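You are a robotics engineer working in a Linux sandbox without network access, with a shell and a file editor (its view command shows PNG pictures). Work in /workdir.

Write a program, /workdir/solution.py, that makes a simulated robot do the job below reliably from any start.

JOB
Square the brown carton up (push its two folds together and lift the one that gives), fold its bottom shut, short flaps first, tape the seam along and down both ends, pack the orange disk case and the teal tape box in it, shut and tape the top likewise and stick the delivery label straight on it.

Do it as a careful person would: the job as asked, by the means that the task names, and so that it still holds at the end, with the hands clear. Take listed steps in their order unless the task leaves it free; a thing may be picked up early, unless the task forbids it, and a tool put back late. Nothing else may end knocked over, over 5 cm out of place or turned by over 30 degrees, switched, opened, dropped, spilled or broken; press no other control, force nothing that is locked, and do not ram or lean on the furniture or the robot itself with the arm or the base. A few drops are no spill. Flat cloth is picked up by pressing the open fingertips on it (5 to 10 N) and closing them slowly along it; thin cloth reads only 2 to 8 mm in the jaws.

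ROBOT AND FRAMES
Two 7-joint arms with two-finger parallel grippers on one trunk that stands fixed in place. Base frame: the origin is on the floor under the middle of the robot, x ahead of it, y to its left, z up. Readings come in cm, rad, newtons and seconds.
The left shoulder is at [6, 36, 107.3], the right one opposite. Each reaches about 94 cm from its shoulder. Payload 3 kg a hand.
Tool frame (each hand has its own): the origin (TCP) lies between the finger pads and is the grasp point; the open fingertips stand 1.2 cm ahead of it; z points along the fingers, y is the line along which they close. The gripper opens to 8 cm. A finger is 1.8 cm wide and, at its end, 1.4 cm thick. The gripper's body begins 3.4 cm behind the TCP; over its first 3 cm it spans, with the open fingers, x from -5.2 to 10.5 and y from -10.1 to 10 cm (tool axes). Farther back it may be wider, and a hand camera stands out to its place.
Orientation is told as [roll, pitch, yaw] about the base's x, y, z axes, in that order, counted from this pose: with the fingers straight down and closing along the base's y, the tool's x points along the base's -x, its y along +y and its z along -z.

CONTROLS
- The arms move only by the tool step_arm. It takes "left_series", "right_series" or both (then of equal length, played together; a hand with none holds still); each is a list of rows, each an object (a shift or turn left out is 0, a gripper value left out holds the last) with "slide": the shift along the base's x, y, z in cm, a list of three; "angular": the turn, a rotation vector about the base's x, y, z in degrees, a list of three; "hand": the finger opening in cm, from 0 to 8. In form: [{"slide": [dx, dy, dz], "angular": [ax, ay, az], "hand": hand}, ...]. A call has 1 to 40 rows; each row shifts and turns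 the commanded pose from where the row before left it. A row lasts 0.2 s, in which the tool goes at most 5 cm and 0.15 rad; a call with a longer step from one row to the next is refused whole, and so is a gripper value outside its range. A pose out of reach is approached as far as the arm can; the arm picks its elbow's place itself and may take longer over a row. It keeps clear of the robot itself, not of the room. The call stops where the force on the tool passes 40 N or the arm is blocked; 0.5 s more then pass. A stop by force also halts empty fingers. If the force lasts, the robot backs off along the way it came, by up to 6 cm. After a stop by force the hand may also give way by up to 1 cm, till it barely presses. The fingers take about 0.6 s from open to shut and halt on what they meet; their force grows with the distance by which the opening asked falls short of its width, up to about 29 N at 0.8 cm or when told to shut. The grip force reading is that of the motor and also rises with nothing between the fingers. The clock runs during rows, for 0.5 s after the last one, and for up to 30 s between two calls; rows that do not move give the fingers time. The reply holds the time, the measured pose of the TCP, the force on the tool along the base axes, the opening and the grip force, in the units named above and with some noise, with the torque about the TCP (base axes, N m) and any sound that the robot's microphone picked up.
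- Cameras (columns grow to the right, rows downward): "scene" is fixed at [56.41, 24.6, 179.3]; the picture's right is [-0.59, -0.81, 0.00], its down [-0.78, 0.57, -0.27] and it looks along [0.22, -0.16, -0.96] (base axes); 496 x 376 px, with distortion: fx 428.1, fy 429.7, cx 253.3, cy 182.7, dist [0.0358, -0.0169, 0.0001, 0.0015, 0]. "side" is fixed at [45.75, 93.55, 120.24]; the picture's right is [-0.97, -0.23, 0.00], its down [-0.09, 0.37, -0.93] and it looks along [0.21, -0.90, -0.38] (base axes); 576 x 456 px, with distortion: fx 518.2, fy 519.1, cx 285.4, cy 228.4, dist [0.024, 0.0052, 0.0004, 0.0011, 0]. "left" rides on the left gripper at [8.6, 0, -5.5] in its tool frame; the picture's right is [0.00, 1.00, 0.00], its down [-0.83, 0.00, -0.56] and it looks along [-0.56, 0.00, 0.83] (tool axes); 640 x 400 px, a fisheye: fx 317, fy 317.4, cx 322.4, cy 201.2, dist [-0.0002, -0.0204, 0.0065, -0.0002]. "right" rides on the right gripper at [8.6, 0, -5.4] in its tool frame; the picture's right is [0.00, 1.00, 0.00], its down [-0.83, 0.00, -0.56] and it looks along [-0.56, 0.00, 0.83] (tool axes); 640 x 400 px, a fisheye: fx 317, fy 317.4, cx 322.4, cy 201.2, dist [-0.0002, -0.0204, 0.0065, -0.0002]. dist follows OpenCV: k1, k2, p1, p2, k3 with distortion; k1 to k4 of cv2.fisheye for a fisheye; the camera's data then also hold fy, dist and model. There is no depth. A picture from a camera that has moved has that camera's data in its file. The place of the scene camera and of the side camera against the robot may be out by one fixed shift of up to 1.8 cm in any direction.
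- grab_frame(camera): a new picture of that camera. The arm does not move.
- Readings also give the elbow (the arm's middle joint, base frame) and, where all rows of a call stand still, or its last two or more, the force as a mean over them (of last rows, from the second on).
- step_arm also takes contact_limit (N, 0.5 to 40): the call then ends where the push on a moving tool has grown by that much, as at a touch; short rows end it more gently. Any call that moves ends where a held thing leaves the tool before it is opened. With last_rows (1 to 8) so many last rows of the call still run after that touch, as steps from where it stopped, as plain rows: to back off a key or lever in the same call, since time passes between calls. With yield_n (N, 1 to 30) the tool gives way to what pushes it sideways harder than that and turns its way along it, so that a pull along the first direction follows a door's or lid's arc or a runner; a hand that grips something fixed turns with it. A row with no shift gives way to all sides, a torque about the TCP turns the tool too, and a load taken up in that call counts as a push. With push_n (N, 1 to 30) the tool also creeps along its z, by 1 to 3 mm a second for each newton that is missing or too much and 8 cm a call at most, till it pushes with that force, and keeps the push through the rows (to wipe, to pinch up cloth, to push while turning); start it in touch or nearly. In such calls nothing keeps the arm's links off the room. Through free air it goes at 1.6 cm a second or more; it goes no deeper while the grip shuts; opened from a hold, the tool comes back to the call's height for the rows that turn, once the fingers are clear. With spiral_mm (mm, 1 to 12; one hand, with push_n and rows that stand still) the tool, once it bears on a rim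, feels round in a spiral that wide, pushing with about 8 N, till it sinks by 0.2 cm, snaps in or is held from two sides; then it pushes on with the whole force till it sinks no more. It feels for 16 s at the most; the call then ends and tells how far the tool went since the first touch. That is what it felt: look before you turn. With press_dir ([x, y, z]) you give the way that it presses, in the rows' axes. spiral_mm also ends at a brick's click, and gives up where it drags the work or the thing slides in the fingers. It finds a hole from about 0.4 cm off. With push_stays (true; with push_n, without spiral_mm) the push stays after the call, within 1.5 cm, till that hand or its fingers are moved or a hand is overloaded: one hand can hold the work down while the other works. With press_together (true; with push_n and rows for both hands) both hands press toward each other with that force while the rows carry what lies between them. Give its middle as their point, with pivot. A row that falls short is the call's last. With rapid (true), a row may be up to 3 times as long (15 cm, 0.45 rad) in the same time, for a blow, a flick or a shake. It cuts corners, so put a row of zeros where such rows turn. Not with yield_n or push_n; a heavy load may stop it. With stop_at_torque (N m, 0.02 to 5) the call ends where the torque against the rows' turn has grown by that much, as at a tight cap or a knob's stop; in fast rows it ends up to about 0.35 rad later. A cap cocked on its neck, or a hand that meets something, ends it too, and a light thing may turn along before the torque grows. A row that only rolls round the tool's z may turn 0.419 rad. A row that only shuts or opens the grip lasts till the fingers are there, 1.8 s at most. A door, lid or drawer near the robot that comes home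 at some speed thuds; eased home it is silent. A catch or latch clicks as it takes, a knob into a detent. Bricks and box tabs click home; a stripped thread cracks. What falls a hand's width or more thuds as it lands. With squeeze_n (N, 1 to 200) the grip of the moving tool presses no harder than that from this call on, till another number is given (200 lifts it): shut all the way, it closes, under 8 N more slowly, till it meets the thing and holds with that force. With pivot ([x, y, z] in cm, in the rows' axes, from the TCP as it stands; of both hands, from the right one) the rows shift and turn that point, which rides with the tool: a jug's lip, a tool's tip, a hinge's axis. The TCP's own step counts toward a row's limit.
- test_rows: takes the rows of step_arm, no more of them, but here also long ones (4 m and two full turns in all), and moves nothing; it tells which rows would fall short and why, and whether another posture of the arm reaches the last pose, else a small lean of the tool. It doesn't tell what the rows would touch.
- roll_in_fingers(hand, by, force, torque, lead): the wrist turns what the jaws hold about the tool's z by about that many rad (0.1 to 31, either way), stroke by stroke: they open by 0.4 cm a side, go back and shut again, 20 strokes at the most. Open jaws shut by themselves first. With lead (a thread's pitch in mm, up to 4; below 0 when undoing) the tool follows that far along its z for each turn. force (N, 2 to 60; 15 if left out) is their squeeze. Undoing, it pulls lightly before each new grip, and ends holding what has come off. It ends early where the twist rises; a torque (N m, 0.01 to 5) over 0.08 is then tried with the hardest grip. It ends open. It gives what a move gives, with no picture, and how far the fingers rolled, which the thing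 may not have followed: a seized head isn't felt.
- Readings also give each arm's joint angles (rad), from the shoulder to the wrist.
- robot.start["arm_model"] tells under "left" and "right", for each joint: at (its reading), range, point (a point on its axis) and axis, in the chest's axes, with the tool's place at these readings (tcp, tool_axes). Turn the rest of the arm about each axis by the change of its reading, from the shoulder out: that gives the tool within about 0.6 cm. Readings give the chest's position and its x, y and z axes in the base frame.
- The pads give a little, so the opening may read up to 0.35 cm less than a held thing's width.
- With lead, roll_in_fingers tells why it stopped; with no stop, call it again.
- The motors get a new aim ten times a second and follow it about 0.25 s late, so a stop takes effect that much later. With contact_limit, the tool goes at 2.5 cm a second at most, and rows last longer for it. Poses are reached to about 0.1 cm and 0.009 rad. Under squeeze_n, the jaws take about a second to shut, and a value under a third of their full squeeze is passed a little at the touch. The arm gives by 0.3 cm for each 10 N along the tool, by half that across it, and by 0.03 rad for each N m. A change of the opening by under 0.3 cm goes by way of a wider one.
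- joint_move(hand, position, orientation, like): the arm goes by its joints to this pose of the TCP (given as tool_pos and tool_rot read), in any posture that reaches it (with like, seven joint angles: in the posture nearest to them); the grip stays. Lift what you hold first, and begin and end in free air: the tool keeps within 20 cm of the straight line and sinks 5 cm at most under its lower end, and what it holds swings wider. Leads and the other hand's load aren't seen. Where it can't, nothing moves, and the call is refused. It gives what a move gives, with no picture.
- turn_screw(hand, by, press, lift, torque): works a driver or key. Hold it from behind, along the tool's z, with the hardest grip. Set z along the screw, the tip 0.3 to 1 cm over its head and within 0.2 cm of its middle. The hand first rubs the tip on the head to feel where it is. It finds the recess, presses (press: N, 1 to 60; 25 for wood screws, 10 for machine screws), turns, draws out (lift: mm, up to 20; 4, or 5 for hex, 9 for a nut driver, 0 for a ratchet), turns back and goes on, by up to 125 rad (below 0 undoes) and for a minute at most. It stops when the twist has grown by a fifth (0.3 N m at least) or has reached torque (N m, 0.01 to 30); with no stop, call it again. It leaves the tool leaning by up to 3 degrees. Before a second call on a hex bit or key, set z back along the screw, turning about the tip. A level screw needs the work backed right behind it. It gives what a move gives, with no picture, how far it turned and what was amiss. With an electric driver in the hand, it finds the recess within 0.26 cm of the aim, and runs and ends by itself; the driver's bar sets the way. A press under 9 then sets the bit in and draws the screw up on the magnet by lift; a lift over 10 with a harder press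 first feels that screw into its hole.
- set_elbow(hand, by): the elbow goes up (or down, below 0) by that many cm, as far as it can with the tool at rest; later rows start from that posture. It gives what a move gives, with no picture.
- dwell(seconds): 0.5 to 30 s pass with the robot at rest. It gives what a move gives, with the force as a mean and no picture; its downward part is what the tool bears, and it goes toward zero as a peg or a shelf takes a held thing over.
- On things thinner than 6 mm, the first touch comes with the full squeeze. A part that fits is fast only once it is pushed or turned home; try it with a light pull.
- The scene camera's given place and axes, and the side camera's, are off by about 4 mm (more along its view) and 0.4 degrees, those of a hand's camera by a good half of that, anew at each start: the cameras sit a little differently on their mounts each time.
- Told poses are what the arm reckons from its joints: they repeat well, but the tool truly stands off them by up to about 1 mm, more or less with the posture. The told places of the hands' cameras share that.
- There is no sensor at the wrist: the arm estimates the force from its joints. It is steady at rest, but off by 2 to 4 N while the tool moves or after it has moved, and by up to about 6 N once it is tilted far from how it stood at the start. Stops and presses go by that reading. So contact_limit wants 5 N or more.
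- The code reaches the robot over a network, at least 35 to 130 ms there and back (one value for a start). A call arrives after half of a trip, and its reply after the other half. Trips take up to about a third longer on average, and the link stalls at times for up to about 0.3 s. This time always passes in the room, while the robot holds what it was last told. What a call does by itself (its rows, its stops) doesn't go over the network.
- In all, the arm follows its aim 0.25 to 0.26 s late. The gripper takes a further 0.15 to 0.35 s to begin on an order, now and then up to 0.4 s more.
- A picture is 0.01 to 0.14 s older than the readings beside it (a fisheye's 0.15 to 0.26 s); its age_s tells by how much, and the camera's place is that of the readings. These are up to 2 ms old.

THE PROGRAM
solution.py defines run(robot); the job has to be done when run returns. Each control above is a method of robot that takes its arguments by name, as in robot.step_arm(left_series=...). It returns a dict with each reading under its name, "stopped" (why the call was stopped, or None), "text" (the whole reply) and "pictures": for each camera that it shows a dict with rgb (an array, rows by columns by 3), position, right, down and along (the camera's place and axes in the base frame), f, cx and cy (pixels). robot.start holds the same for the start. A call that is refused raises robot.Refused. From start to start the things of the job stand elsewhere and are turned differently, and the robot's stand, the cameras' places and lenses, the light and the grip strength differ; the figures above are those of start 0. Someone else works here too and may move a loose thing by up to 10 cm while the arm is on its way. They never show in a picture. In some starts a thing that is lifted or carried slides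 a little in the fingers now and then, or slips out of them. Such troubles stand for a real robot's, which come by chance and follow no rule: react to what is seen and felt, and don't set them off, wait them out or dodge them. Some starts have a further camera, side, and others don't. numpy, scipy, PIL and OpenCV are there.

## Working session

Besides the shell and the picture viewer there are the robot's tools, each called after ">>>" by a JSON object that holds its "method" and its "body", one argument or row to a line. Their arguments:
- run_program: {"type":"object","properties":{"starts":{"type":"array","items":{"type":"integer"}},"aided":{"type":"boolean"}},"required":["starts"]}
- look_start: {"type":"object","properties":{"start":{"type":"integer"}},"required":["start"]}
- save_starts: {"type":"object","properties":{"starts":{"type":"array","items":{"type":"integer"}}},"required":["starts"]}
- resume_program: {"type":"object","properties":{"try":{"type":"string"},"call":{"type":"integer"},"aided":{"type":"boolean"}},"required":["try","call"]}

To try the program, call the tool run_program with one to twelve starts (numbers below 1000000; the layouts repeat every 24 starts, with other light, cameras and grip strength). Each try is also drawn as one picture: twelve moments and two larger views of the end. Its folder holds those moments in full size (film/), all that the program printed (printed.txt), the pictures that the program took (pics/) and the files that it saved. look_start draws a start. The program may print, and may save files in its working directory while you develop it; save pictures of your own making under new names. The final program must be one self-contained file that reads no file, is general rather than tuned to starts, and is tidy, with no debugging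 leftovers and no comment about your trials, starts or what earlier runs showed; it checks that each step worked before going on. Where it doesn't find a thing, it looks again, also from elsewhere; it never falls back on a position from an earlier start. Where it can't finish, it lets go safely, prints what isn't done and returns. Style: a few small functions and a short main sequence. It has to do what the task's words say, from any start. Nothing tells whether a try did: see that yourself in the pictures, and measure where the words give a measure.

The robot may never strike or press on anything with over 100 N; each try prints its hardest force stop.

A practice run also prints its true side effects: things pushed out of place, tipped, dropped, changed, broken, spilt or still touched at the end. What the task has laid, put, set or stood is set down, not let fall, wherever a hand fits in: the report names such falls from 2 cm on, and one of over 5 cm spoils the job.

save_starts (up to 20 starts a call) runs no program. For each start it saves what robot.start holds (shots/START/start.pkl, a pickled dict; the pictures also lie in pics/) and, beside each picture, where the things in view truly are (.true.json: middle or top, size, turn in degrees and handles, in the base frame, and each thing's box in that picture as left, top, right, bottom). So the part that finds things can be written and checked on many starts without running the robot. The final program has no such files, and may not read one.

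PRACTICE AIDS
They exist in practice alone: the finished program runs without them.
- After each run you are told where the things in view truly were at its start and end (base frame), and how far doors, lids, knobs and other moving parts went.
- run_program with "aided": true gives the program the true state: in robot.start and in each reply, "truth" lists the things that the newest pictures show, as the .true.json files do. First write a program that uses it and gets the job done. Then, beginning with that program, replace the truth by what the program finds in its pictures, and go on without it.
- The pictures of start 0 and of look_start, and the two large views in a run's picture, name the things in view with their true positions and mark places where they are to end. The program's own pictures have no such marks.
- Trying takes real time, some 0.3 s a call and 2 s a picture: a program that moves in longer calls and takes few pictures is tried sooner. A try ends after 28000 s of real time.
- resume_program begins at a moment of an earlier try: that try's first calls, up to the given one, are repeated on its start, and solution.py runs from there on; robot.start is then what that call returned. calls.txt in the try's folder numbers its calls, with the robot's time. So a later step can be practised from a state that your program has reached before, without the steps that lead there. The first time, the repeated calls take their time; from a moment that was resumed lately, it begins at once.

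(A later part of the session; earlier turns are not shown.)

```bash
cd /workdir; cat src/b_see.py
```

```text
# ---------------------------------------------------------------- what things look like

# How the logarithms of red, green and blue change across an edge, going into a thing.
PLAIN, BRIGHT, CARD, ORANGE, TEAL, RED = vec((0, 0, 0), (1, 1, 1), (-8, -4, 12), (8, -8, 0), (-4, 2, 2), (3, -6, 3))


def face(corners, outline, ridge=None, spacing=1.5):
    """Probes along the edges of a face (corners anticlockwise), or along a thin line (two corners).

    An edge has the contrast `ridge` where the next face is in view too, and `outline` where it is not.
    """
    corners, solid = vec(*corners), len(corners) > 2
    normal = np.cross(corners[1] - corners[0], corners[2] - corners[1]) if solid else Z
    probes = []
    for a, b in zip(corners, np.roll(corners, -1, 0)):
        count = int(np.ceil(np.linalg.norm(b - a) / spacing))
        probes += [(a + (b - a) * (k + 0.5) / count, b - a, normal, outline, outline if ridge is None else ridge,
                    [solid] * 3) for k in range(count)]
    return probes


def rectangle(x, y, z):
    """Corners of a level rectangle; x and y are each a range or a half width."""
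    (x0, x1), (y0, y1) = (span if np.ndim(span) else (-span, span) for span in (x, y))
    return [(x0, y0, z), (x1, y0, z), (x1, y1, z), (x0, y1, z)]


def block(x, y, bottom, top, outline, ridge=PLAIN, spacing=1.5):
    low, high = rectangle(x, y, bottom), rectangle(x, y, top)
    walls = (face([low[k - 1], low[k], high[k], high[k - 1]], outline, PLAIN, spacing) for k in range(4))
    return sum(walls, face(high, outline, ridge, spacing))


def flat_carton():
    probes = face([(-12.3, -18, 1.1), (12.3, -18, 1.1), (12.3, 3, 1.1), (12.1, 17.9, 0.55), (-12.1, 17.9, 0.55),
                   (-12.3, 3, 1.1)], CARD)
    for end in (1, -1):
        probes += face([(5 * end, 2.7, 1.05), (12 * end, 2.7, 1.05)], -3 * BRIGHT, spacing=1)
        probes += face([(4.8 * end, 2, 1.1), (4.8 * end, -17, 1.1)], -6 * BRIGHT, spacing=3)
        probes += face([(4.4 * end, 4, 1), (4.4 * end, 17, 0.6)], -6 * BRIGHT, spacing=3)
    return probes


def carton_faces(top, short, long, skew):
    """The walls and upper flaps of a standing carton that is `top` high when shut, the flaps folded by these angles."""
    faces = [rectangle(10.6, 2.4, top)] if long == 90 else []
    for turn in (0, 90, 180, 270):
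        away, half, hinge, angle = (10.8, 7.75, top - 0.6, short) if turn % 180 else (7.8, 10.6, top - 0.2, long)
        profile = [(away, 0), *[(away, hinge)] * (angle != 0), (away - 7.6 * sin(angle), hinge + 7.6 * cos(angle))]
        faces += [vec((-half, *a), (half, *a), (half, *b), (-half, *b)) @ rot(Z, turn) for a, b in zip(profile, profile[1:])]
    return vec(*faces) @ vec(X, Y + X * sin(skew), Z)


@dataclass(eq=False)
class Thing:
    """A thing is seen where its probes score at least `least`. One with `faces` may hide parts of itself."""
    name: str
    height: float
    least: float
    probes: list
    faces: np.ndarray = None


def carton(top, short, long, skew=0, lying=False):
    faces = carton_faces(top, short, long, skew)
    if lying:
        faces = (faces - 12.4 * Z) @ vec(Y, Z, X) + 7.85 * Z
    return Thing("carton", top, 0.38, sum((face(corners, PLAIN) for corners in faces), []), faces)


def raised(item, height):
    return Thing(item.name, item.height + height, item.least, [(point + height * Z, *rest) for point, *rest in item.probes])


CARD_THICKNESS = 0.35
FLAT = Thing("carton", 1.1, 0.17, flat_carton())
TUBE, STOOD = carton(17.4, 0, 0, lying=True), carton(17.4, 0, 0)
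BOTTOM_HALF, BOTTOM_AJAR, BOTTOM_SHUT = (carton(17.4, 97, long, 2.6) for long in (0, 42, 90))
OPEN, SPREAD = carton(10, 0, 0, -2.6), carton(10, -23, -49, -2.6)
TOP_HALF, TOP_AJAR, TOP_SHUT = (carton(10, 97, long, -2.6) for long in (-49, 40, 90))
CASE = Thing("orange disk case", 3.4, 0.27,
             block(2.75, 5.25, 0, 3.4, ORANGE, BRIGHT) + face(rectangle(2.35, 2.6, 3.4), (-3, 0, 3), spacing=1))
TAPE_BOX = Thing("teal tape box", 2.4, 0.35,
                 block(2.8, 4, 0, 2.4, TEAL, BRIGHT) + face(rectangle(2.4, 2, 2.4), (4, 0, 0), spacing=1))
LABEL = Thing("delivery label", 7.5, 0.25,
              block((-3.3, 8.3), 6, 0, 7.4, (-3, -3, 3), spacing=3) + face(rectangle(5.7, 3.8, 7.5), BRIGHT, spacing=1))
GUN = Thing("tape gun", 5.8, 0.3, block((-10.6, 2.3), 1.1, 1.6, 4.2, RED)
            + face([(8.3 + 3.8 * cos(a), 2.6 + 3.8 * sin(a), 5.5) for a in range(0, 360, 20)], RED))
STUCK_LABEL = Thing("label on the carton", 10, 0.25, face(rectangle(5.7, 3.8, 10), BRIGHT, spacing=1))
FINGER_PADS = Thing("finger pads", 0, 0.3, [
    probe for y in (4, -5) for probe in
    face([(0.83, y, -0.63), (0.83, y + 1, -0.63), (0.83, y + 1, 0.97), (0.83, y, 0.97)], -BRIGHT, spacing=0.25)])


# ---------------------------------------------------------------- seeing

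def lattice(*axes):
    return np.stack(np.meshgrid(*axes, indexing="ij"), -1)


def dot(a, b):
    return np.einsum("...k,...k->...", a, b)


class Picture:
    """A hand camera's picture. The open fingers in it tell how the camera sits on its mount."""

    def __init__(self, arms, side):
        self.data = arms.call("grab_frame", camera=NAMES[side])["pictures"][NAMES[side]]
        self.position = vec(*self.data["position"])
        self.axes = vec(self.data["right"], self.data["down"], self.data["along"])
        self.logs = cv2.GaussianBlur(np.log(self.data["rgb"].astype("f") + 20), (0, 0), 0.7)
        tcp, axes, _ = arms.measured(side)
        seen = tcp
        for step, reach in ((0.15, 0.2), (0.04, 0.1), (0.015, 0.06)):
            origins = seen + step * lattice(*[range(-5, 6)] * 3).reshape(-1, 3)
            scores = agreement([self], FINGER_PADS, origins, axes, reach)
            seen = origins[np.argmax(scores)]
        if scores.max() > FINGER_PADS.least:
            self.position += tcp - seen

    def colours(self, rays):
        """The logarithms of the colours seen along rays that are told in the camera's axes."""
        x, y, z = np.moveaxis(rays, -1, 0)
        radius = np.hypot(x, y) + 1e-6
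        angle = np.arctan2(radius, z)
        scale = angle * np.polyval(np.float32([*self.data["dist"][::-1], 1]), angle * angle) / radius
        column, line = self.data["cx"] + self.data["f"] * x * scale, self.data["cy"] + self.data["fy"] * y * scale
        return cv2.remap(self.logs, column.astype("f"), line.astype("f"), cv2.INTER_LINEAR, None, cv2.BORDER_REPLICATE)


def hidden(points, faces, eye):
    """Which of the points lie behind one of the faces."""
    spans = np.broadcast_arrays(faces[:, 1] - faces[:, 0], faces[:, 3] - faces[:, 0], (eye - points)[:, None])
    u, v, depth = np.moveaxis(dot(np.linalg.inv(np.stack(spans, -1)), (eye - faces[:, 0])[:, None]), -1, 0)
    return ((abs(u - 0.5) < 0.5) & (abs(v - 0.5) < 0.5) & (depth < 0.992)).any(1)


def agreement(pictures, thing, origins, axes, reach):
    """How well (up to 1) the pictures show the thing's edges, to within `reach`, for each origin."""
    total = count = 0
    for picture in pictures:
        probes = np.float32(thing.probes)[::2 if reach >= 1 else 1]
        if thing.faces is not None:
            probes = probes[~hidden(probes[:, 0], thing.faces, (picture.position - origins.mean(0)) @ axes)]
        point, along, normal, outline, ridge, solid = np.moveaxis(probes, 1, 0)
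        turn = (picture.axes @ axes).T.astype("f")
        rays = ((origins - picture.position) @ picture.axes.T).astype("f")[:, None] + point @ turn
        across = np.cross(along @ turn, rays)
        across *= reach / np.sqrt(dot(across, across))[..., None]
        step = picture.colours(rays + across * solid) - picture.colours(rays - across)
        if thing.faces is not None:
            value, count = 6 * np.sqrt(dot(step, step)), count + len(probes)
        else:
            on_outline = dot(rays, np.cross(normal, along) @ turn) < 0
            contrast = np.where(on_outline[..., None], outline, ridge) * (dot(rays, normal @ turn) < 0)[..., None]
            value, count = dot(step, contrast), count + contrast.any(2).sum(1)
        total += (value / (1 + abs(value))).sum(1)
    return total / count


def best_places(pictures, thing, middle, spans, steps, reach):
    """The best few (score, place) on a grid of x, y and yaw."""
    xs, ys, yaws = (value + step * np.arange(-round(span / step), round(span / step) + 1)
                    for value, span, step in zip(vars(middle).values(), spans, steps))
    origins = lattice(xs, ys, TABLE).reshape(-1, 3)
    scores = vec(*[agreement(pictures, thing, origins, rot(Z, yaw), reach) for yaw in yaws])
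    scores = scores.reshape(len(yaws), len(xs), len(ys))
    peaks = sorted(np.argwhere(scores == maximum_filter(scores, 3)), key=lambda peak: -scores[tuple(peak)])
    return [(scores[k, i, j], Place(xs[i], ys[j], yaws[k])) for k, i, j in peaks[:5]]


def match(pictures, thing, guess, spans):
    """The (score, thing, place) that fits the pictures best within `spans` of x, y and yaw from the guess."""
    unit, found = vec(1, 1, 60 / max(np.hypot(*probe[0][:2]) for probe in thing.probes)), []
    for _, place in best_places(pictures, thing, guess, spans, 1.2 * unit, 1):
        for step, count, reach in ((0.4, 4, 0.5), (0.17, 2, 0.3), (0.06, 2, 0.25)):
            score, place = best_places(pictures, thing, place, count * step * unit, step * unit, reach)[0]
        found.append((score, thing, place))
    return best(found)


def best(matches):
    return max(matches, key=lambda result: result[0])


def table_edge(picture):
    """The x at which the dark floor gives way to the bright table."""
    xs = np.arange(44, 64, 0.2)
    points = lattice(xs, np.arange(40), TABLE)[:, :, 0]
    red = np.median(picture.colours((points - picture.position) @ picture.axes.T)[..., 0], 1)
    return xs[2 + np.argmax(red[4:] - red[:-4])]


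def take_pictures(arms, spot, *views):
    """Look at a spot with one hand or both; a view is (side, twist, height)."""
    ways = {}
    for side, twist, height in views:
        pose = Place(spot.x, spot.y, twist).pose(vec(3 - 0.6 * height, 0, height), hand(0, 0, 8), 8)
        ways[side] = [arms.shifted(side, Z * np.clip(pose[0][2] - arms.aim[side][0][2], 0, 8)), pose]
    with suppress(Failed):
        arms.follow(ways)
    arms.settle(*ways)
    return [Picture(arms, side) for side in ways]


def look(arms, thing, spot):
    if thing.name == "carton":
        return take_pictures(arms, spot, (LEFT, -54, 34), (RIGHT, 54, 34))
    make_room(arms, LEFT if thing is GUN else RIGHT, spot)
    if thing is GUN:
        spot = Place(*spot.point(vec(4, 1, 0))[:2])
        return take_pictures(arms, spot, (RIGHT, 50, 24)) + take_pictures(arms, spot, (RIGHT, 0, 20))
    return take_pictures(arms, spot, (LEFT, -20, 28) if thing is LABEL else (LEFT, 0, 22))


def last_look(arms, side, thing, place):
    """Make sure from close by that nobody has moved the thing since it was found."""
    arms.settle(side)
    score, _, seen = match([Picture(arms, side)], thing, place, (12, 12, 0))
    if score < thing.least / 2 or not seen.near(place, 1.5, 10):
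        raise Failed(f"the {thing.name} has moved")


def tape_runs_down(arms, box, top, side):
    """Whether tape shows down the near end (to the left hand) or the far end (to the right hand)."""
    def pose(height):
        if side == LEFT:
            return box.pose(vec(-15, 0, top + height), hand(), 8)
        return box.pose(vec(12, -4, top + height), hand(150, 0, 20), 8)

    make_room(arms, -side, box)
    arms.move(side, pose(14), pose(5))
    arms.settle(side)
    picture = Picture(arms, side)
    arms.move(side, pose(14))
    wall = lattice(-10.85 * side, np.arange(-6, 6.1, 0.5), top - np.arange(1, 3.3, 0.2))[0]
    colours = picture.colours((wall @ rot(Z, box.yaw).T + box.point(0 * Z) - picture.position) @ picture.axes.T)
    hue = colours[..., 0] - colours[..., 2]
    return min(abs(np.median(hue[9:16], 0) - np.median(hue[[0, 1, 2, -3, -2, -1]], 0))) > 0.1


def lies_inside(arms, item, box, floor):
    """Whether the item is seen in the open carton, on its bottom or on what is `floor` high there."""
    make_room(arms, RIGHT, box)
    pictures = take_pictures(arms, Place(box.x + 7, box.y), (LEFT, 0, 24))
    return any(match(pictures, raised(item, height), box, (8, 5, 90))[0] > item.least for height in {CARD_THICKNESS, floor})


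def overview(arms, aside=0):
    """Pictures of the whole table from both hands."""
    arms.follow({side: [Place(46, 27 * side - 4 + aside).pose(Z * 38, hand(0, 0, 8), 8)] for side in NAMES})
    arms.settle(*NAMES)
    return [Picture(arms, side) for side in NAMES]


def search(pictures, thing):
    return match(pictures, thing, Place(75, -2), (25, 64, 60 if thing in (FLAT, GUN, LABEL) else 90))


def find(arms, *guesses):
    """Tell which of the (thing, place) guesses is true, and just where. If none is, search the table anew."""
    for aside in (0, -12, 12, 0, 0):
        pictures = look(arms, *guesses[0])
        matches = [match(pictures, *guess, (12, 12, 45)) for guess in guesses]
        score, thing, place = matches[0] if matches[0][0] > best(matches)[0] - 0.04 else best(matches)
        if score < thing.least:
            pictures = overview(arms, aside)
            guesses = [best(search(pictures, thing) for thing, _ in guesses)[1:], *guesses[1:]]
        elif not place.near(guesses[0][1], 6, 360):
            guesses = [(thing, place)]
        else:
            return thing, place
    raise Failed(f"the {thing.name} is not to be seen")
```

```bash
cd /workdir; cat src/c_steps.py
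```

```text
# ---------------------------------------------------------------- moving things about

def take(arms, side, thing, place, offset, axes, width, force):
    """Grip a thing at `offset` in its frame."""
    def pose(height, opening=None):
        return place.pose(offset + Z * height, axes, opening)

    arms.move(side, pose(16, 8), pose(5))
    last_look(arms, side, thing, place)
    arms.move(side, pose(0), step=0.5, contact_limit=10)
    if abs(arms.grip(side, force) - width) > 0.5:
        arms.release(side, 8)
        raise Failed(f"the fingers missed the {thing.name}")
    arms.keep(side, thing)


def put_back(arms, side):
    """Take what a hand holds home, lower it till it touches and let go."""
    point, axes, _ = arms.homes[arms.held[side]]
    arms.move(side, (vec(min(point[0], 68), point[1], TABLE + 28), axes, None), (point + 12 * Z, axes, None),
              step=3, turn=6)
    arms.move(side, (point + 2.5 * Z, axes, None), step=2)
    arms.move(side, (point - 0.2 * Z, axes, None), step=0.4, contact_limit=8)
    arms.release(side, min(arms.read(side, "opening") + 3.5, 8))
    arms.move(side, arms.shifted(side, Z * 3), arms.shifted(side, Z * 14), step=2)


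def back_off(arms):
    """After a mishap: lift both hands, and put back what they hold."""
    for side in (RIGHT, LEFT):
        with suppress(Failed):
            arms.move(side, arms.shifted(side, Z * np.clip(TABLE + 32 - arms.aim[side][0][2], 3, 14)), step=1.5)
    for side in filter(arms.holds, NAMES):
        with suppress(Failed):
            put_back(arms, side)
    arms.held.clear()


def slide(arms, thing, start, goal, heading=0):
    """Press the fingertips on a thing and take it to the goal; there, small circles let it turn easily."""
    def pose(place, height):
        return place.pose(facing @ vec(-1, aside, height), facing @ hand(0, 0, 15), opening, TIP_CAMERA_SIDE)

    def circling(share):
        angle = 360 * circles * share
        return Place(goal.x + 1.5 * sin(angle), goal.y + 1.5 * (cos(angle) - 1), start.toward(goal, share).yaw)

    if thing is FLAT:
        side, opening, aside, facing, per_circle = RIGHT, 8, -3, np.eye(3), 10
    else:
        side, opening, aside, facing, per_circle = LEFT, 2.5, 0, rot(Z, heading - start.yaw), 20
    circles = round(abs(goal.yaw - start.yaw) / per_circle + 0.3)
    make_room(arms, -side, goal)
    arms.move(side, pose(start, 17), pose(start, 2 * thing.height + 1))
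    if not arms.move(side, pose(start, thing.height - 0.6), step=0.3, contact_limit=6):
        raise Failed("the fingertips met nothing")
    low = arms.aim[side][0][2] - pose(start, 0)[0][2] - 0.4
    way = [start, start, *map(circling, np.linspace(0, 1, 10 * circles + 2)), goal, goal]
    arms.move(side, *[pose(place, low) for place in way], step=1.2)
    arms.move(side, pose(goal, 20))


def carry(arms, box, goal, half, rolls, heights):
    """Hug the carton between both hands, roll it away from the robot and set it down at the goal."""
    def pose(side, place, roll, height, gap, opening=None):
        dip = 15 - 35 * roll / 180
        axes = rot(Y, roll) @ hand(-90 * side, (dip - 90) * side)
        return place.pose(vec(0, side * (half + gap + 0.9 * abs(sin(dip))), height), axes, opening, TIP)

    (first, last), (take, put) = rolls, heights
    top = 18 if last != first else take + 1
    opening = 7 if first % 180 == 0 else 5
    arms.both(pose, (box, first, 30, 10, opening), (box, first, take + 7, 3), (box, first, take, 1.5))
    arms.both(pose, (box, first, take, -0.25), step=0.5)
    way = [(box.toward(goal, share), first + (last - first) * share, top, -0.25) for share in np.linspace(0, 1, 31)]
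    arms.both(pose, *way, (goal, last, put + 1, -0.25), step=2)
    arms.both(pose, (goal, last, put - 0.05, -0.25), (goal, last, put, 1), step=0.4)
    arms.both(pose, (goal, last, put + 7, 4), (goal, last, 30, 10))


def turn_box(arms, box, goal):
    """Pinch the top of a long flap and turn the standing carton."""
    def pose(place, height, opening=None):
        return place.pose(vec(0, -7.675, 22.8 + height), hand(180), opening)

    make_room(arms, LEFT, box)
    arms.move(RIGHT, pose(box, 10, 5), pose(box, 0))
    if arms.grip(RIGHT, 200) < 0.15:
        raise Failed("the fingers missed the flap")
    arms.keep(RIGHT, BOTTOM_HALF)
    arms.move(RIGHT, pose(box, 2.5), step=0.6)
    arms.move(RIGHT, *[pose(box.toward(goal, share), 2.5) for share in np.linspace(0, 1, 16)])
    arms.move(RIGHT, pose(goal, 0), step=0.6)
    arms.release(RIGHT, 4)
    arms.move(RIGHT, pose(goal, 10))


# ---------------------------------------------------------------- folding

def square_up(arms, flat):
    """Push the two folds together, lift the right one and hold it far past square, as it springs back."""
    def pose(side, angle, gap, rise=0, opening=None):
        if side == LEFT:
            y = 18 + gap + np.interp(angle, [71, 110, 130], [0, 4.6, 17])
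            z, tilt = np.interp(angle, [16, 50, 110, 130], [0.42, 0.75, 0.75, 16]), np.interp(angle, [16, 50], [11, 20])
        else:
            y, z, tilt = -3 - 15 * cos(angle) - gap, 0.42 + 15 * sin(angle), np.interp(angle, [45, 100], [15, 0])
        return flat.pose(vec(0, y, z + rise), hand(-90 * side, -tilt * side), opening, TIP_FAR_SIDE)

    arms.both(pose, (2, 2, 20, 5), (2, 2, 1))
    arms.both(pose, (2, 1.5), (2, -0.65), step=0.4)
    arms.both(pose, (4, -0.65), (6, -0.65), (10, -0.65), (16, -0.6), step=0.4)
    arms.both(pose, *[(angle, -0.15) for angle in range(20, 136, 5)], step=2)
    arms.call("dwell", seconds=13)
    arms.move(RIGHT, *[pose(RIGHT, angle, 0, max(0, 10.5 - angle / 10)) for angle in range(130, 89, -5)], step=1.5)
    arms.move(RIGHT, arms.shifted(RIGHT, Z * 12))


def at_short_flap(box, hinge, side, inward, height, opening=8, aside=0):
    """The left hand serves the near or left flap, the right hand the other, each with its inner finger."""
    axes = hand(-90 * side, -25 * side, 0 if side == LEFT else 15)
    if box.yaw < -45:
        axes, aside = hand(90, 12), 0
    finger = TIP + Y * (opening / 2 + 0.7) * np.sign(axes[0, 1] * side)
    return box.pose(vec(side * (inward - 10.675), side * aside, hinge + height), axes, opening, finger)


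def fold_short_flaps(arms, box, hinge, spread):
    """Fold both short flaps in, far past shut, so that they stay down."""
    def pose(side, *step):
        return at_short_flap(box, hinge, side, *step)

    outside, height = (-6.3, 4) if spread else (-3.5, 6)
    arms.both(pose, (outside, 15, 0, 14), (outside, 12, 0), (outside, height, 0))
    arms.both(pose, (-2.3, 5.6), (-0.9, 6), (0.6, 5.8), (2, 5), (2.4, 3.3), (2.4, 0.5), (2.2, -3), (1.6, -3.6), step=0.7)
    arms.call("dwell", seconds=5)
    arms.both(pose, (2.2, -3), (2.4, 3), (2.4, 13), (2.4, 15, 8, 10), step=2)


def fold_long_flaps(arms, box, hinge, spread):
    """Fold both long flaps down onto the short ones."""
    def pose(side, angle, gap=0):
        tilt = np.interp(angle, [-45, 20], [60, 40])
        off = 0.175 + 0.9 * abs(cos(tilt + angle)) + gap
        y, z = 7.675 - 5.2 * sin(angle) + off * cos(angle), hinge + 5.2 * cos(angle) + off * sin(angle)
        return box.pose(vec(0, side * y, z), hand(-90 * side, -tilt * side), None, TIP)

    def beside(side, height):
        return box.pose(vec(0, side * 17, hinge + height), hand(-90 * side, -55 * side), 7, TIP)

    arms.both(beside, (14,), (4,))
    arms.both(pose, *[(angle,) for angle in range(-50 if spread else -20, 91, 10)], step=1.2)
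    arms.both(pose, (70, 1), (45, 2), step=2)
    arms.both(beside, (13,))


def hold_shut(arms, box, hinge):
    """Shut the sprung long flaps with the left hand's two fingers, following their arcs, and hold them."""
    def pose(height, opening):
        return box.pose(vec(-8.3, 0, hinge + height), hand(0, 0, 15), opening, TIP_CAMERA_SIDE)

    arms.move(LEFT, pose(14, 8), pose(5.5, 8))
    for angle in (45, 55, 67, 80):
        opening = 2 * (7.675 - 5.8 * sin(angle)) + 0.3 * cos(angle)
        arms.move(LEFT, pose(5.8 * cos(angle) + 0.2, opening), step=0.3)
    arms.move(LEFT, pose(-0.5, None), step=0.3)


def spread_flaps(arms, box):
    """Bend the top flaps outward so that a hand fits in."""
    def long(side, angle, rise=0, inward=0, opening=None):
        offset = vec(0, side * (7.5 + 5.3 * sin(angle) - inward), 9.9 + 5.3 * cos(angle) + rise)
        return box.pose(offset, hand(-90 * side, -20 * side), opening, TIP_CAMERA_SIDE)

    def short(side, *step):
        return at_short_flap(box, 9.5, side, *step)

    arms.both(long, (0, 9, 0, 7), (0, 4, 1.7), (0, 0, 1.7))
    arms.both(long, *[(angle,) for angle in range(0, 101, 10)], step=1.5)
    arms.both(long, (70, 2, 1), (45, 6, 1), (45, 12))
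    arms.both(short, (2.2, 16, 8, 10), (2.2, 11), (2.2, 5.3))
    arms.both(short, (0, 5.3, 3.6), *[(0.9 - 5.3 * sin(a), 5.3 * cos(a), 3.6) for a in range(12, 53, 10)], step=1)
    arms.both(short, (-0.5, 6, 3.6), (0, 11, 3.6), (0, 15, 3.6, 18))


# ---------------------------------------------------------------- taping

TAIL = 4.1


def run_tape(arms, box, top):
    """Roll the gun up the far end, along the seam and down the near end, and cut there."""
    def roll(*way, **options):
        return arms.move(RIGHT, *[roller(*step) for step in way], **options)

    def roller(x, z, lean, y=0):
        gun = rot(Y, 90 - lean) @ rot(X, 90)
        return box.pose(vec(x, y, top + z) - gun @ to_roller, gun @ hand())

    def on_flap(y, height):
        return box.pose(vec(0, y, top + height), hand(-90, -45), 8, TIP_CAMERA_SIDE)

    wall, to_roller = 12.1, vec(17.65, -3.5, -0.2)
    roll((wall + 1.5, 2, 0, -15), (wall + 1.5, -2, 0), (wall + 1, -TAIL, 0), step=3, turn=6)
    roll((wall - 1.5, -TAIL, 0), (wall - 2.4, -0.9, 0), step=0.5)
    arms.heard = ""
    roll((wall - 0.5, -0.9, 0), (11.8, 0.8, 0), (11.2, 1.7, 0), (10.2, 1.9, 0), step=0.6)
    if not roll((10.2, 0, 0), step=0.1, contact_limit=7):
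        raise Failed("the roller did not meet the flaps")
    to_roller[0] += arms.aim[RIGHT][0][2] - roller(10.2, 1.25, 0)[0][2]
    roll((10.2, 0.9, 0), (4.5, 0.9, 0), step=0.6)
    arms.move(LEFT, arms.shifted(LEFT, Z * 2), arms.shifted(LEFT, Z * 4 + Y * 16, 8), on_flap(12, 5), on_flap(5.5, 2))
    arms.move(LEFT, on_flap(5.5, -0.45), step=0.4)
    roll((0, 0.85, 10), (-7, 0.7, 25), (-10.4, 0.65, 30), step=0.8)
    roll((-11.3, 1.2, 35), (-13, 0.5, 55), (-13, -0.9, 68), step=0.8)
    roll((0.8 - wall, -0.9, 68), step=0.4)
    torn = "snap" in arms.heard
    roll((1 - wall, -TAIL, 68), step=0.4)
    arms.heard = ""
    for lean in (42, 36, 30, 24):
        roll((0.6 - wall, -TAIL, lean), step=0.4, turn=3)
        if "snap" in arms.heard:
            break
    roll((-wall - 3, -TAIL, lean), (-wall - 4, 8, 30), (-wall, 12, 10, -22), step=2.5)
    arms.move(LEFT, on_flap(5.5, 2), on_flap(14, 14), step=2)
    if torn:
        raise Failed("the tape tore on the way")


def tape_seam(arms, box, top, gun):
    take(arms, RIGHT, GUN, gun, vec(1, 0, 3.1), hand(), 2.2, 200)
    arms.move(RIGHT, arms.shifted(RIGHT, Z * 10), Place(box.x + 3, box.y - 30).pose(Z * 15, hand()), step=3)
    hold_shut(arms, box, top - 0.2)
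    run_tape(arms, box, top)
    put_back(arms, RIGHT)


# ---------------------------------------------------------------- packing and labelling

def put_in(arms, item, place, box, floor):
    """Set an item down in the middle of the carton, on what is `floor` high there."""
    axes, grasp = hand(-90, 22), item.height - 0.6
    make_room(arms, RIGHT, Place(box.x, box.y - 3))
    take(arms, LEFT, item, place, Z * grasp, axes, 5.5, 25)
    arms.move(LEFT, place.pose(Z * 21, axes), box.pose(vec(0, 1, 21), axes), box.pose(vec(0, 1, 17), axes))
    arms.move(LEFT, box.pose(vec(0, 1, floor + grasp + 0.1), axes), step=0.5, contact_limit=7)
    arms.release(LEFT, 7)
    arms.move(LEFT, box.pose(vec(0, 1, 14), axes), step=1.5)
    arms.move(LEFT, box.pose(vec(0, 1, 21), axes), box.pose(vec(-4, 10, 25), axes))


def peel_label(arms, side, label):
    """Lift the end that stands out from the feeder on the lower finger, pinch it and peel the label off."""
    def pose(x, height, opening=None):
        return label.pose(vec(x - 5.7, 0, 7.5 + height), hand(-90 * side, 0, 45), opening, TIP)

    arms.move(side, pose(-5, 18, 8), pose(-2, 8))
    last_look(arms, side, LABEL, label)
    arms.move(side, pose(-2, 7, 2.8), pose(-2, 0), step=1.5)
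    arms.move(side, pose(1.9, 0), step=0.5)
    arms.move(side, pose(2.1, 1.9), step=0.3)
    arms.grip(side, 200)
    arms.move(side, pose(2.4, 3.5), pose(4.5, 8), pose(2, 11), step=0.5)
    arms.move(side, pose(-4, 16))


def stick_label(arms, side, box):
    """Lay the label along one long flap, slip the finger out from under it and press it down all over."""
    def lay(x, height, opening=0):
        finger = TIP - Y * side * opening / 2
        return box.pose(vec(x - 5.7, 3.6 * side, 10 + height), hand(-90 * side, 0, 40), opening, finger)

    def press(x, height, opening):
        return box.pose(vec(x, 3.6 * side, 10 + height), hand(), opening, TIP)

    arms.move(side, lay(5.5, 13), lay(5.5, 9))
    arms.move(side, lay(5.3, 8), lay(3, 5), lay(2.2, 2.8), step=0.5)
    arms.move(side, lay(2.2, 0.8), step=0.2, contact_limit=8)
    low = arms.aim[side][0][2] - lay(0, 0)[0][2]
    arms.move(side, *[lay(2.2, low, opening / 2) for opening in range(1, 7)], step=0.3)
    arms.move(side, lay(-1.5, low, 3), step=0.3)
    arms.move(side, lay(-3, 9, 3), press(0, 8, 4))
    for opening in (4, 1):
        for x in np.linspace(4.7, -4.7, 6):
            arms.move(side, press(x, 1, opening), press(x, 0.5, opening), step=2)
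            arms.move(side, press(x, -0.35, opening), *[press(x, -0.35, opening)] * 2, press(x, 1, opening), step=0.3)
    arms.release(side, 8)
    arms.move(side, press(0, 15, 8))
```

```bash
cd /workdir; cat src/d_main.py; cat src/z_dev.py; cat build.sh
```

```text
# ---------------------------------------------------------------- checking and trying again

TRIES = 3


@dataclass
class Scene:
    """The spots for the work, the flat carton and waiting items; the carton's state and place; the other places."""
    work: Place
    flat_spot: Place
    item_spots: list
    state: Thing
    box: Place
    places: dict


def attempt(arms, action, *arguments):
    """Tell whether the action went through; if it did not, back off."""
    try:
        action(arms, *arguments)
        return True
    except Failed as failure:
        print(f"{action.__name__}: {failure}")
        back_off(arms)
        return False


def locate(arms, scene, thing):
    _, scene.places[thing] = find(arms, (thing, scene.places[thing]))
    return scene.places[thing]


def reached(arms, scene, state, goal=None):
    """Look at the carton; tell whether it is now in that state, and at the goal if there is one."""
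    scene.state, scene.box = find(arms, (state, goal or scene.box), (scene.state, scene.box))
    return scene.state is state and (goal is None or scene.box.near(goal, 2, 5))


def change(arms, scene, state, goal, action, *arguments):
    """Act on the carton until it is seen in that state, and at the goal if there is one."""
    for _ in range(TRIES):
        attempt(arms, action, scene.box, *arguments)
        if reached(arms, scene, state, goal):
            return
        if scene.state is state:
            return bring_to(arms, scene, goal)
    raise Failed(f"{action.__name__} did not work")


def bring_to(arms, scene, goal):
    """Move the carton, as it is, to the goal."""
    for _ in range(TRIES + 1):
        if scene.box.near(goal, 2, 5):
            return
        if scene.state is BOTTOM_HALF:
            attempt(arms, turn_box, scene.box, goal)
        else:
            half, roll, height = (10.85, 90, 11.2) if scene.state is TUBE else (7.85, 180, 6)
            attempt(arms, carry, scene.box, goal, half, (roll, roll), (height, height))
        reached(arms, scene, scene.state, goal)
    raise Failed("the carton would not go to its place")


def lay_out(arms, scene, thing, goal):
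    """Slide an item or the flat carton to the goal, and tell just where it lies."""
    for _ in range(TRIES + 3):
        place = locate(arms, scene, thing)
        place.yaw = goal.yaw + 30 + wrap(place.yaw - goal.yaw - 30, 180)
        if place.near(goal, 1.5, 4 if thing is FLAT else 10):
            return place
        if scene.state is SPREAD and place.y < scene.box.y + 26:
            scene.places[thing] = Place(place.x, scene.box.y + 29, place.yaw)
            attempt(arms, slide, thing, place, scene.places[thing], -90)
        elif attempt(arms, slide, thing, place, goal):
            scene.places[thing] = goal
    raise Failed(f"the {thing.name} would not go to its place")


def put_aside(arms, scene, *items):
    """Slide the items to the waiting spots in an order in which their ways do not cross."""
    places = {item: locate(arms, scene, item) for item in items}
    order = sorted(items, key=lambda item: places[item].x / 2 - places[item].y)
    for item, spot in zip(order, scene.item_spots[-len(items):]):
        lay_out(arms, scene, item, spot)


# ---------------------------------------------------------------- the job

def survey(arms):
    """Find the things, and choose spots that are within reach and clear of the gun and the label feeder."""
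    pictures = overview(arms)
    edge = table_edge(pictures[0])
    places = {thing: search(pictures, thing)[2] for thing in (FLAT, GUN, LABEL, CASE, TAPE_BOX)}
    _, places[GUN] = find(arms, (GUN, places[GUN]))
    x = max(edge + 10, min(places[LABEL].x - 19, 65))
    work = Place(x, max(places[GUN].y + 30.5, 1.4 * (x - 70)), 3 * min(65 - x, 0))
    flat_spot = Place(x, max(places[GUN].y + 35.5, work.y - 7.3))
    item_spots = [Place(edge + 8, flat_spot.y + aside, 90) for aside in (48.5, 38)]
    return Scene(work, flat_spot, item_spots, FLAT, places[FLAT], places)


def square(arms, scene):
    put_aside(arms, scene, CASE, TAPE_BOX)
    spot = scene.flat_spot
    for _ in range(TRIES):
        attempt(arms, square_up, lay_out(arms, scene, FLAT, spot))
        scene.state, scene.box = find(arms, (TUBE, Place(spot.x, spot.y + 7.3)), (FLAT, spot))
        if scene.state is TUBE:
            return
    raise Failed("the carton fell flat again")


def fold_bottom(arms, scene):
    work = scene.work
    change(arms, scene, STOOD, Place(work.x, work.y, -90), carry, Place(work.x + 3.3, work.y), 10.85, (90, 180), (11.2, 12.4))
    change(arms, scene, BOTTOM_HALF, None, fold_short_flaps, 16.85, False)
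    bring_to(arms, scene, work)
    change(arms, scene, BOTTOM_AJAR, None, fold_long_flaps, 17.2, False)


def tape(arms, scene):
    shut = BOTTOM_SHUT if scene.state is BOTTOM_AJAR else TOP_SHUT
    for _ in range(TRIES):
        bring_to(arms, scene, scene.work)
        taped = attempt(arms, tape_seam, scene.box, shut.height, locate(arms, scene, GUN))
        if reached(arms, scene, shut) and taped and all(tape_runs_down(arms, scene.box, shut.height, side) for side in NAMES):
            return
    raise Failed("the seam is not taped from end to end")


def pack_item(arms, scene, floor, item, *others):
    for _ in range(TRIES + 1):
        put_aside(arms, scene, item, *others)
        attempt(arms, put_in, item, scene.places[item], scene.box, floor)
        reached(arms, scene, SPREAD)
        if lies_inside(arms, item, scene.box, floor):
            return
    raise Failed(f"the {item.name} is not in the carton")


def pack(arms, scene):
    change(arms, scene, OPEN, scene.work, carry, scene.work, 7.85, (0, 180), (11.6, 5.95))
    change(arms, scene, SPREAD, None, spread_flaps)
    pack_item(arms, scene, CARD_THICKNESS, CASE, TAPE_BOX)
    pack_item(arms, scene, CARD_THICKNESS + CASE.height, TAPE_BOX)


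def fold_top(arms, scene):
    change(arms, scene, TOP_HALF, None, fold_short_flaps, 9.45, True)
    change(arms, scene, TOP_AJAR, None, fold_long_flaps, 9.8, True)


def label(arms, scene):
    for _ in range(TRIES):
        wrist = locate(arms, scene, LABEL).point(-18 * X)
        side, clearance = (LEFT, 12) if wrist[1] > 0 else (RIGHT, 19)
        if scene.box.y > wrist[1] - clearance:
            reached(arms, scene, TOP_SHUT)
            bring_to(arms, scene, Place(scene.work.x, min(wrist[1] - clearance, scene.box.y - 2) - 1.5))
            locate(arms, scene, LABEL)
        make_room(arms, -side, scene.box)
        if attempt(arms, peel_label, side, scene.places[LABEL]):
            attempt(arms, stick_label, side, scene.box)
        reached(arms, scene, TOP_SHUT)
        score, _, place = match(look(arms, TOP_SHUT, scene.box), STUCK_LABEL, scene.box, (6, 6, 45))
        if score > STUCK_LABEL.least:
            if abs(place.yaw - scene.box.yaw) > 8:
                raise Failed("the label sits askew")
            return
    raise Failed("the label is not on the carton")


STEPS = {"square the carton up": square, "fold the bottom shut": fold_bottom, "tape the bottom": tape,
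         "pack the case and the tape box": pack, "fold the top shut": fold_top, "tape the top": tape,
         "stick the label on": label}


def run(robot):
    arms, to_do = Arms(robot), list(STEPS)
    try:
        scene = survey(arms)
        for words, step in STEPS.items():
            step(arms, scene)
            to_do.remove(words)
    except (Failed, robot.Refused) as failure:
        print(f"Stopped: {failure}. Not done: {', '.join(to_do)}.")
        back_off(arms)


# ================================================================ DEV
import pickle, sys, traceback
KEY={id(v):k for k,v in list(globals().items()) if isinstance(v,Thing)}
L_,W_,TH=21.0,15.0,0.35
def tdict(t):
    t=t or []
    if isinstance(t,dict): t=t.get('things',t)
    return {x['name']:x for x in t}
def fit_truth(T,th0):
    th=None
    for k,sg in (('left',0),('right',0),('back',1)):
        t=T.get(f'brown carton {k} wall')
        if t: th=180-t['now'] if sg else t['now']
    known=th is not None
    if th is None: th=th0
    d=vec(cos(th),0,sin(th)); m=vec(sin(th),0,-cos(th))
    P={'front':(vec(0,0,0),-Z,L_),'right':(vec(L_/2,0,0)+d*W_/2,m,W_),'back':(d*W_,Z,L_),'left':(vec(-L_/2,0,0)+d*W_/2,-m,W_)}; a=[];bb=[];fl={}
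    if 'brown carton' in T: a.append(vec(0,0,-TH/2)); bb.append(T['brown carton']['centre'])
    for k,(c,m,wd) in P.items():
        t=T.get(f'brown carton {k} wall')
        if t: a.append(c+m*TH/2); bb.append(t['centre'])
        for e,sg in (('bottom',-1),('top',1)):
            t=T.get(f'brown carton {k} {e} flap')
            if t:
                hp=c+m*TH/2+Y*sg*(4.8 if wd==L_ else 4.4); fl[k,e]=t['now']
                a+= [hp,hp+3.8*(Y*sg*cos(t['now'])-m*sin(t['now']))]; bb+=[t['pivot'],t['centre']]
    a=np.array(a);bb=np.array(bb,float); assert len(a)>=4
    R=Rotation.align_vectors(bb-bb.mean(0),a-a.mean(0))[0].as_matrix()
    return bb.mean(0)-R@a.mean(0)+R@(P['back'][0]/2),R,th if known else np.nan,fl
PICS=[]; COUNT=[0]
def from_truth(T,thing,guess):
    t=T.get('red tape gun' if thing is GUN else thing.name)
    if thing.name=='carton':
        mid,C,th,fl=fit_truth(T,2 if thing is FLAT else 90); yaw=np.degrees(np.arctan2(C[1,0],C[0,0]))
        if thing in (FLAT,TUBE): yaw=np.degrees(np.arctan2(C[1,1],C[0,1]))
        yaw=guess.yaw+wrap(yaw-guess.yaw,180)
        note=f"z {mid[2]-75:.2f} th {th:.1f} "+' '.join(f"{k[0].replace('back','K')[0]}{k[1][0]}={v:.0f}" for k,v in sorted(fl.items(),key=lambda q:q[0][::-1]) if abs(v)>1.5)
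        return Place(mid[0],mid[1],yaw),note
    x,y,z=t['centre']; note=f"z {z-75:.1f}"
    if thing is GUN: return Place(*Place(x,y,t['yaw']).point(vec(-4.6,-1.3,0))[:2],t['yaw']),note
    if thing is LABEL: return Place(x,y,t['yaw']+90),note
    return Place(x,y,guess.yaw+wrap(t['yaw']-guess.yaw,180)),note
def fmt(p): return f'{p.x:.1f} {p.y:.1f} {p.yaw:.0f}'
_init=Picture.__init__
def init(s,arms,side):
    _init(s,arms,side); s.T=tdict(arms.readings.get('truth')); s.cam=NAMES[side]; s.arms=arms; s.tool=arms.measured(side); PICS[:]=[s]
Picture.__init__=init
_match=match; LAST=[None,None]
def match(pics,thing,guess,spans):
    score,_,place=_match(pics,thing,guess,spans); T={}; arms=pics[0].arms; true=None; note=''
    new=LAST[0] is not pics
    if new:
        for p in pics: T.update(p.T)
        if T and thing.name=='carton' and spans[0]<20: T.update(tdict(arms.call('grab_frame',camera='scene').get('truth')))
        LAST[:]=pics,T; COUNT[0]+=1
    T=LAST[1]; key=KEY.get(id(thing),'IN')
    if T:
        try: true,note=from_truth(T,LABEL if thing is STUCK_LABEL else thing,place)
        except Exception: note='no truth'
    if thing is STUCK_LABEL and true: true.yaw=wrap(true.yaw,180)
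    err=f"e {place.x-true.x:.1f} {place.y-true.y:.1f} {place.yaw-true.yaw:.0f}" if true else ''
    if new:
        print(f"{COUNT[0]} #{CALLS[0]} {key} {fmt(place)} s{score:.2f} {err} {note}",file=LOOKS,flush=True)
        pickle.dump(([{**p.data,'position':p.position,'told':p.data['position'],'cam':p.cam,'tool':p.tool,'rgb':cv2.imencode('.png',p.data['rgb'])[1]} for p in pics],
            dict(T=T,guess=vars(guess),true=true and vars(true),found=vars(place),score=score,note=note,key=key)),open(f"look{COUNT[0]:02d}_{key}.pkl",'wb'))
    else: print(f"      {key} {fmt(place)} s{score:.2f} {err if spans[0]>20 else ''}",file=LOOKS,flush=True)
    return score,thing,place
LOOKS=open('looks.txt','w')
CALLS=[0]; LOG=open('moves.txt','w')
_call=Arms.call
def call(s,name,**k):
    r=_call(s,name,**k); CALLS[0]+=1
    if name!='grab_frame':
        f=sys._getframe(1)
        while f.f_code.co_name in('follow','move','both','grip','release','roll','settle'): f=f.f_back
        L=s.readings
        print(f"#{CALLS[0]} {f.f_code.co_name}:{f.f_lineno} t{L['time_s']}",*[f"| {h[0]} p{L[h+'_tool_pos']} F{L[h+'_contact_force']} o{L[h+'_opening']} g{L[h+'_grip_force']:.0f}".replace(', ',' ') for h in ('left','right')],r.get('heard') or '',(r['stopped'] or '')[:110],file=LOG,flush=True)
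        open('texts.txt','a').write(f"#{CALLS[0]} {r['text']}\n")
        if 'out of reach' in r['text']: print('   REACH',f.f_code.co_name,f.f_lineno,[l[:170] for l in r['text'].split(chr(10)) if 'out of reach' in l])
    return r
Arms.call=call
_back=back_off
def back_off(arms):
    e=sys.exc_info()
    if e[2]: print('   at',f'#{CALLS[0]}',[f'{f.name}:{f.lineno}' for f in traceback.extract_tb(e[2])][1:-1])
    _back(arms)
def state(arms,tag,thing=None,cams=('scene','side')):
    T={}
    for c in cams:
        try: T.update(tdict(arms.call('grab_frame',camera=c).get('truth')))
        except arms.robot.Refused: pass
    try: p,note=from_truth(T,thing or TOP_SHUT,Place(0,0))
    except Exception: p,note=Place(0,0),'no truth'
    print(tag,f'#{CALLS[0]}',f'{p.x:.2f} {p.y:.2f} {p.yaw:.1f}',note,'FL',arms.read(LEFT,'contact_force'),'FR',arms.read(RIGHT,'contact_force'),flush=True)
    return p
_trd=tape_runs_down; ENDS=[0]
def tape_runs_down(arms,box,top,side):
    r=_trd(arms,box,top,side); p=PICS[-1]; ENDS[0]+=1; print('   tail',side,r,file=LOOKS,flush=True)
    pickle.dump(([{**p.data,'position':p.position,'told':p.data['position'],'cam':p.cam,'tool':p.tool,'rgb':cv2.imencode('.png',p.data['rgb'])[1]}],dict(found=vars(box),top=top)),open(f"ends{ENDS[0]}.pkl",'wb'))
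    return r
cat src/a_base.py src/b_see.py src/c_steps.py src/d_main.py src/z_dev.py $1 > solution.py
```

```bash
cd /workdir; ls runs | tail -20; for d in runs/048_start*; do echo "== $d"; cat $d/printed.txt | cut -c1-220 | head -20; grep -E "IN |STUCK|tail" $d/looks.txt | tr '\n' ';' | sed 's/  */ /g' | cut -c1-900; echo; done
```

```text
045_start31
045_start32
045_start33
045_start34
045_start36
045_start43
046_start43
047_start43
048_start24
048_start35
048_start37
048_start38
048_start39
048_start40
048_start41
048_start42
048_start44
048_start45
048_start46
048_start47
== runs/048_start24
 tail 1 True; tail -1 True;27 #226 IN 64.8 3.0 -1 s0.60 e 0.0 -0.2 0 z 2.1;33 #263 IN 66.7 3.1 -1 s0.35 e 1.8 -0.3 0 z 5.0; tail 1 True; tail -1 True;42 #389 STUCK_LABEL 64.3 6.0 0 s0.47 e -0.1 -0.1 -1 z 10.0;

== runs/048_start35
   REACH hold_shut 623 ['left hand out of reach, approached as far as the arm can: row 11 (row 11: the arm would meet the other arm; short by 0.3 cm and 0.0 rad)']
tape_seam: a hand fell short of its pose
   at #129 ['tape_seam:694', 'hold_shut:623', 'move:152']
put_in: stopped in row 13 (left hand): the held thing left the tool; the commanded pose is now the measured one
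   at #275 ['put_in:706', 'move:152']
 tail 1 True; tail -1 True;32 #260 IN 63.4 -8.6 -5 s0.46 e 0.2 -0.0 -1 z 2.4;37 #286 IN 64.0 -9.6 -5 s0.22 e 3.0 -24.3 -77 z 1.2; IN 64.8 -8.8 -94 s0.24 ;45 #336 IN 65.1 -8.0 -2 s0.39 e 1.9 0.7 -1 z 5.3; tail 1 True; tail -1 True;54 #463 STUCK_LABEL 63.0 -6.2 -1 s0.38 e 0.0 -0.2 0 z 10.0;

== runs/048_start37
 tail 1 True; tail -1 True;27 #228 IN 65.1 -2.1 -2 s0.53 e 0.1 -0.1 -1 z 2.3;32 #256 IN 66.6 -1.4 -3 s0.42 e 1.5 0.5 -2 z 5.2; tail 1 True; tail -1 True;41 #384 STUCK_LABEL 64.8 0.7 -1 s0.37 e 0.0 0.0 -0 z 10.0;

== runs/048_start38
 tail 1 True; tail -1 True;27 #226 IN 65.5 -6.2 -1 s0.53 e 0.2 -0.1 -1 z 2.3;33 #263 IN 68.0 -5.3 0 s0.38 e 2.6 0.7 1 z 5.2; tail 1 True; tail -1 True;42 #390 STUCK_LABEL 65.7 -3.8 2 s0.46 e 0.1 -0.1 -0 z 10.0;

== runs/048_start39
 tail 1 True; tail -1 True;27 #225 IN 64.7 -6.5 -1 s0.61 e 0.2 -0.1 1 z 2.1;33 #262 IN 66.8 -6.9 -5 s0.36 e 2.3 -0.3 -4 z 5.0; tail 1 True; tail -1 True;42 #388 STUCK_LABEL 64.5 -3.9 -0 s0.48 e -0.0 -0.2 -0 z 10.0;

== runs/048_start40
 tail 1 True; tail -1 True;27 #224 IN 65.2 -2.0 -1 s0.64 e -0.0 -0.1 -0 z 2.1;32 #252 IN 67.9 -2.0 -2 s0.39 e 2.5 -0.3 -0 z 5.0; tail 1 True; tail -1 True;41 #378 STUCK_LABEL 64.9 -0.2 -1 s0.42 e 0.1 -0.3 -0 z 10.0;

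== runs/048_start41
 tail 1 True; tail -1 True;27 #224 IN 65.6 -5.9 -1 s0.57 e 0.1 0.0 -1 z 2.3;32 #252 IN 67.1 -6.3 -1 s0.42 e 1.5 -0.3 -0 z 5.2; tail 1 True; tail -1 True;41 #378 STUCK_LABEL 65.8 -3.6 1 s0.44 e -0.1 0.0 -0 z 10.0;

== runs/048_start42
 tail 1 True; tail -1 True;27 #226 IN 67.3 -3.9 -8 s0.54 e 0.1 0.2 -1 z 2.3;33 #263 IN 69.8 -4.0 -4 s0.34 e 2.6 0.0 3 z 5.2; IN 67.3 -3.9 -7 s0.77 ; tail 1 True; tail -1 True;45 #408 STUCK_LABEL 66.8 -7.2 1 s0.35 e 0.1 -0.1 0 z 10.0;

== runs/048_start44
 tail 1 True; tail -1 True;27 #224 IN 65.5 -5.3 -1 s0.64 e 0.0 -0.1 0 z 2.3;32 #252 IN 67.9 -5.7 -1 s0.36 e 2.4 0.3 0 z 5.2; tail 1 True; tail -1 True;44 #397 STUCK_LABEL 65.2 -8.0 1 s0.48 e 0.0 -0.1 1 z 10.0;

== runs/048_start45
tape_seam: stopped in row 6 (left hand): the force on the tool passed its limit at 40 N (the readings are from after the stop); the commanded pose is now the measured one
   at #300 ['tape_seam:694', 'hold_shut:627', 'move:152']
 tail 1 True; tail -1 True;27 #226 IN 65.3 -6.8 -1 s0.60 e 0.0 0.0 0 z 2.1;33 #263 IN 67.6 -6.7 -7 s0.36 e 2.3 -0.1 -6 z 5.0; tail 1 True; tail -1 True;46 #430 STUCK_LABEL 65.3 -4.0 1 s0.44 e -0.0 -0.1 0 z 10.0;

== runs/048_start46
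 tail 1 True; tail -1 True;27 #225 IN 65.1 -6.0 -4 s0.67 e 0.0 0.0 -1 z 2.3;33 #262 IN 66.5 -6.3 -2 s0.42 e 1.4 -0.2 1 z 5.2; tail 1 True; tail -1 True;42 #388 STUCK_LABEL 65.3 -3.5 -1 s0.50 e 0.0 -0.1 0 z 10.0;

== runs/048_start47
tape_seam: the roller did not meet the flaps
   at #137 ['tape_seam:695']
 tail 1 True; tail -1 True;31 #267 IN 65.5 -6.0 -3 s0.56 e 0.1 0.1 -2 z 2.3;37 #304 IN 68.0 -6.3 -2 s0.36 e 2.5 -0.3 -0 z 5.2; tail 1 True; tail -1 True;46 #430 STUCK_LABEL 66.1 -3.6 -1 s0.43 e -0.0 0.0 -1 z 10.0;
```

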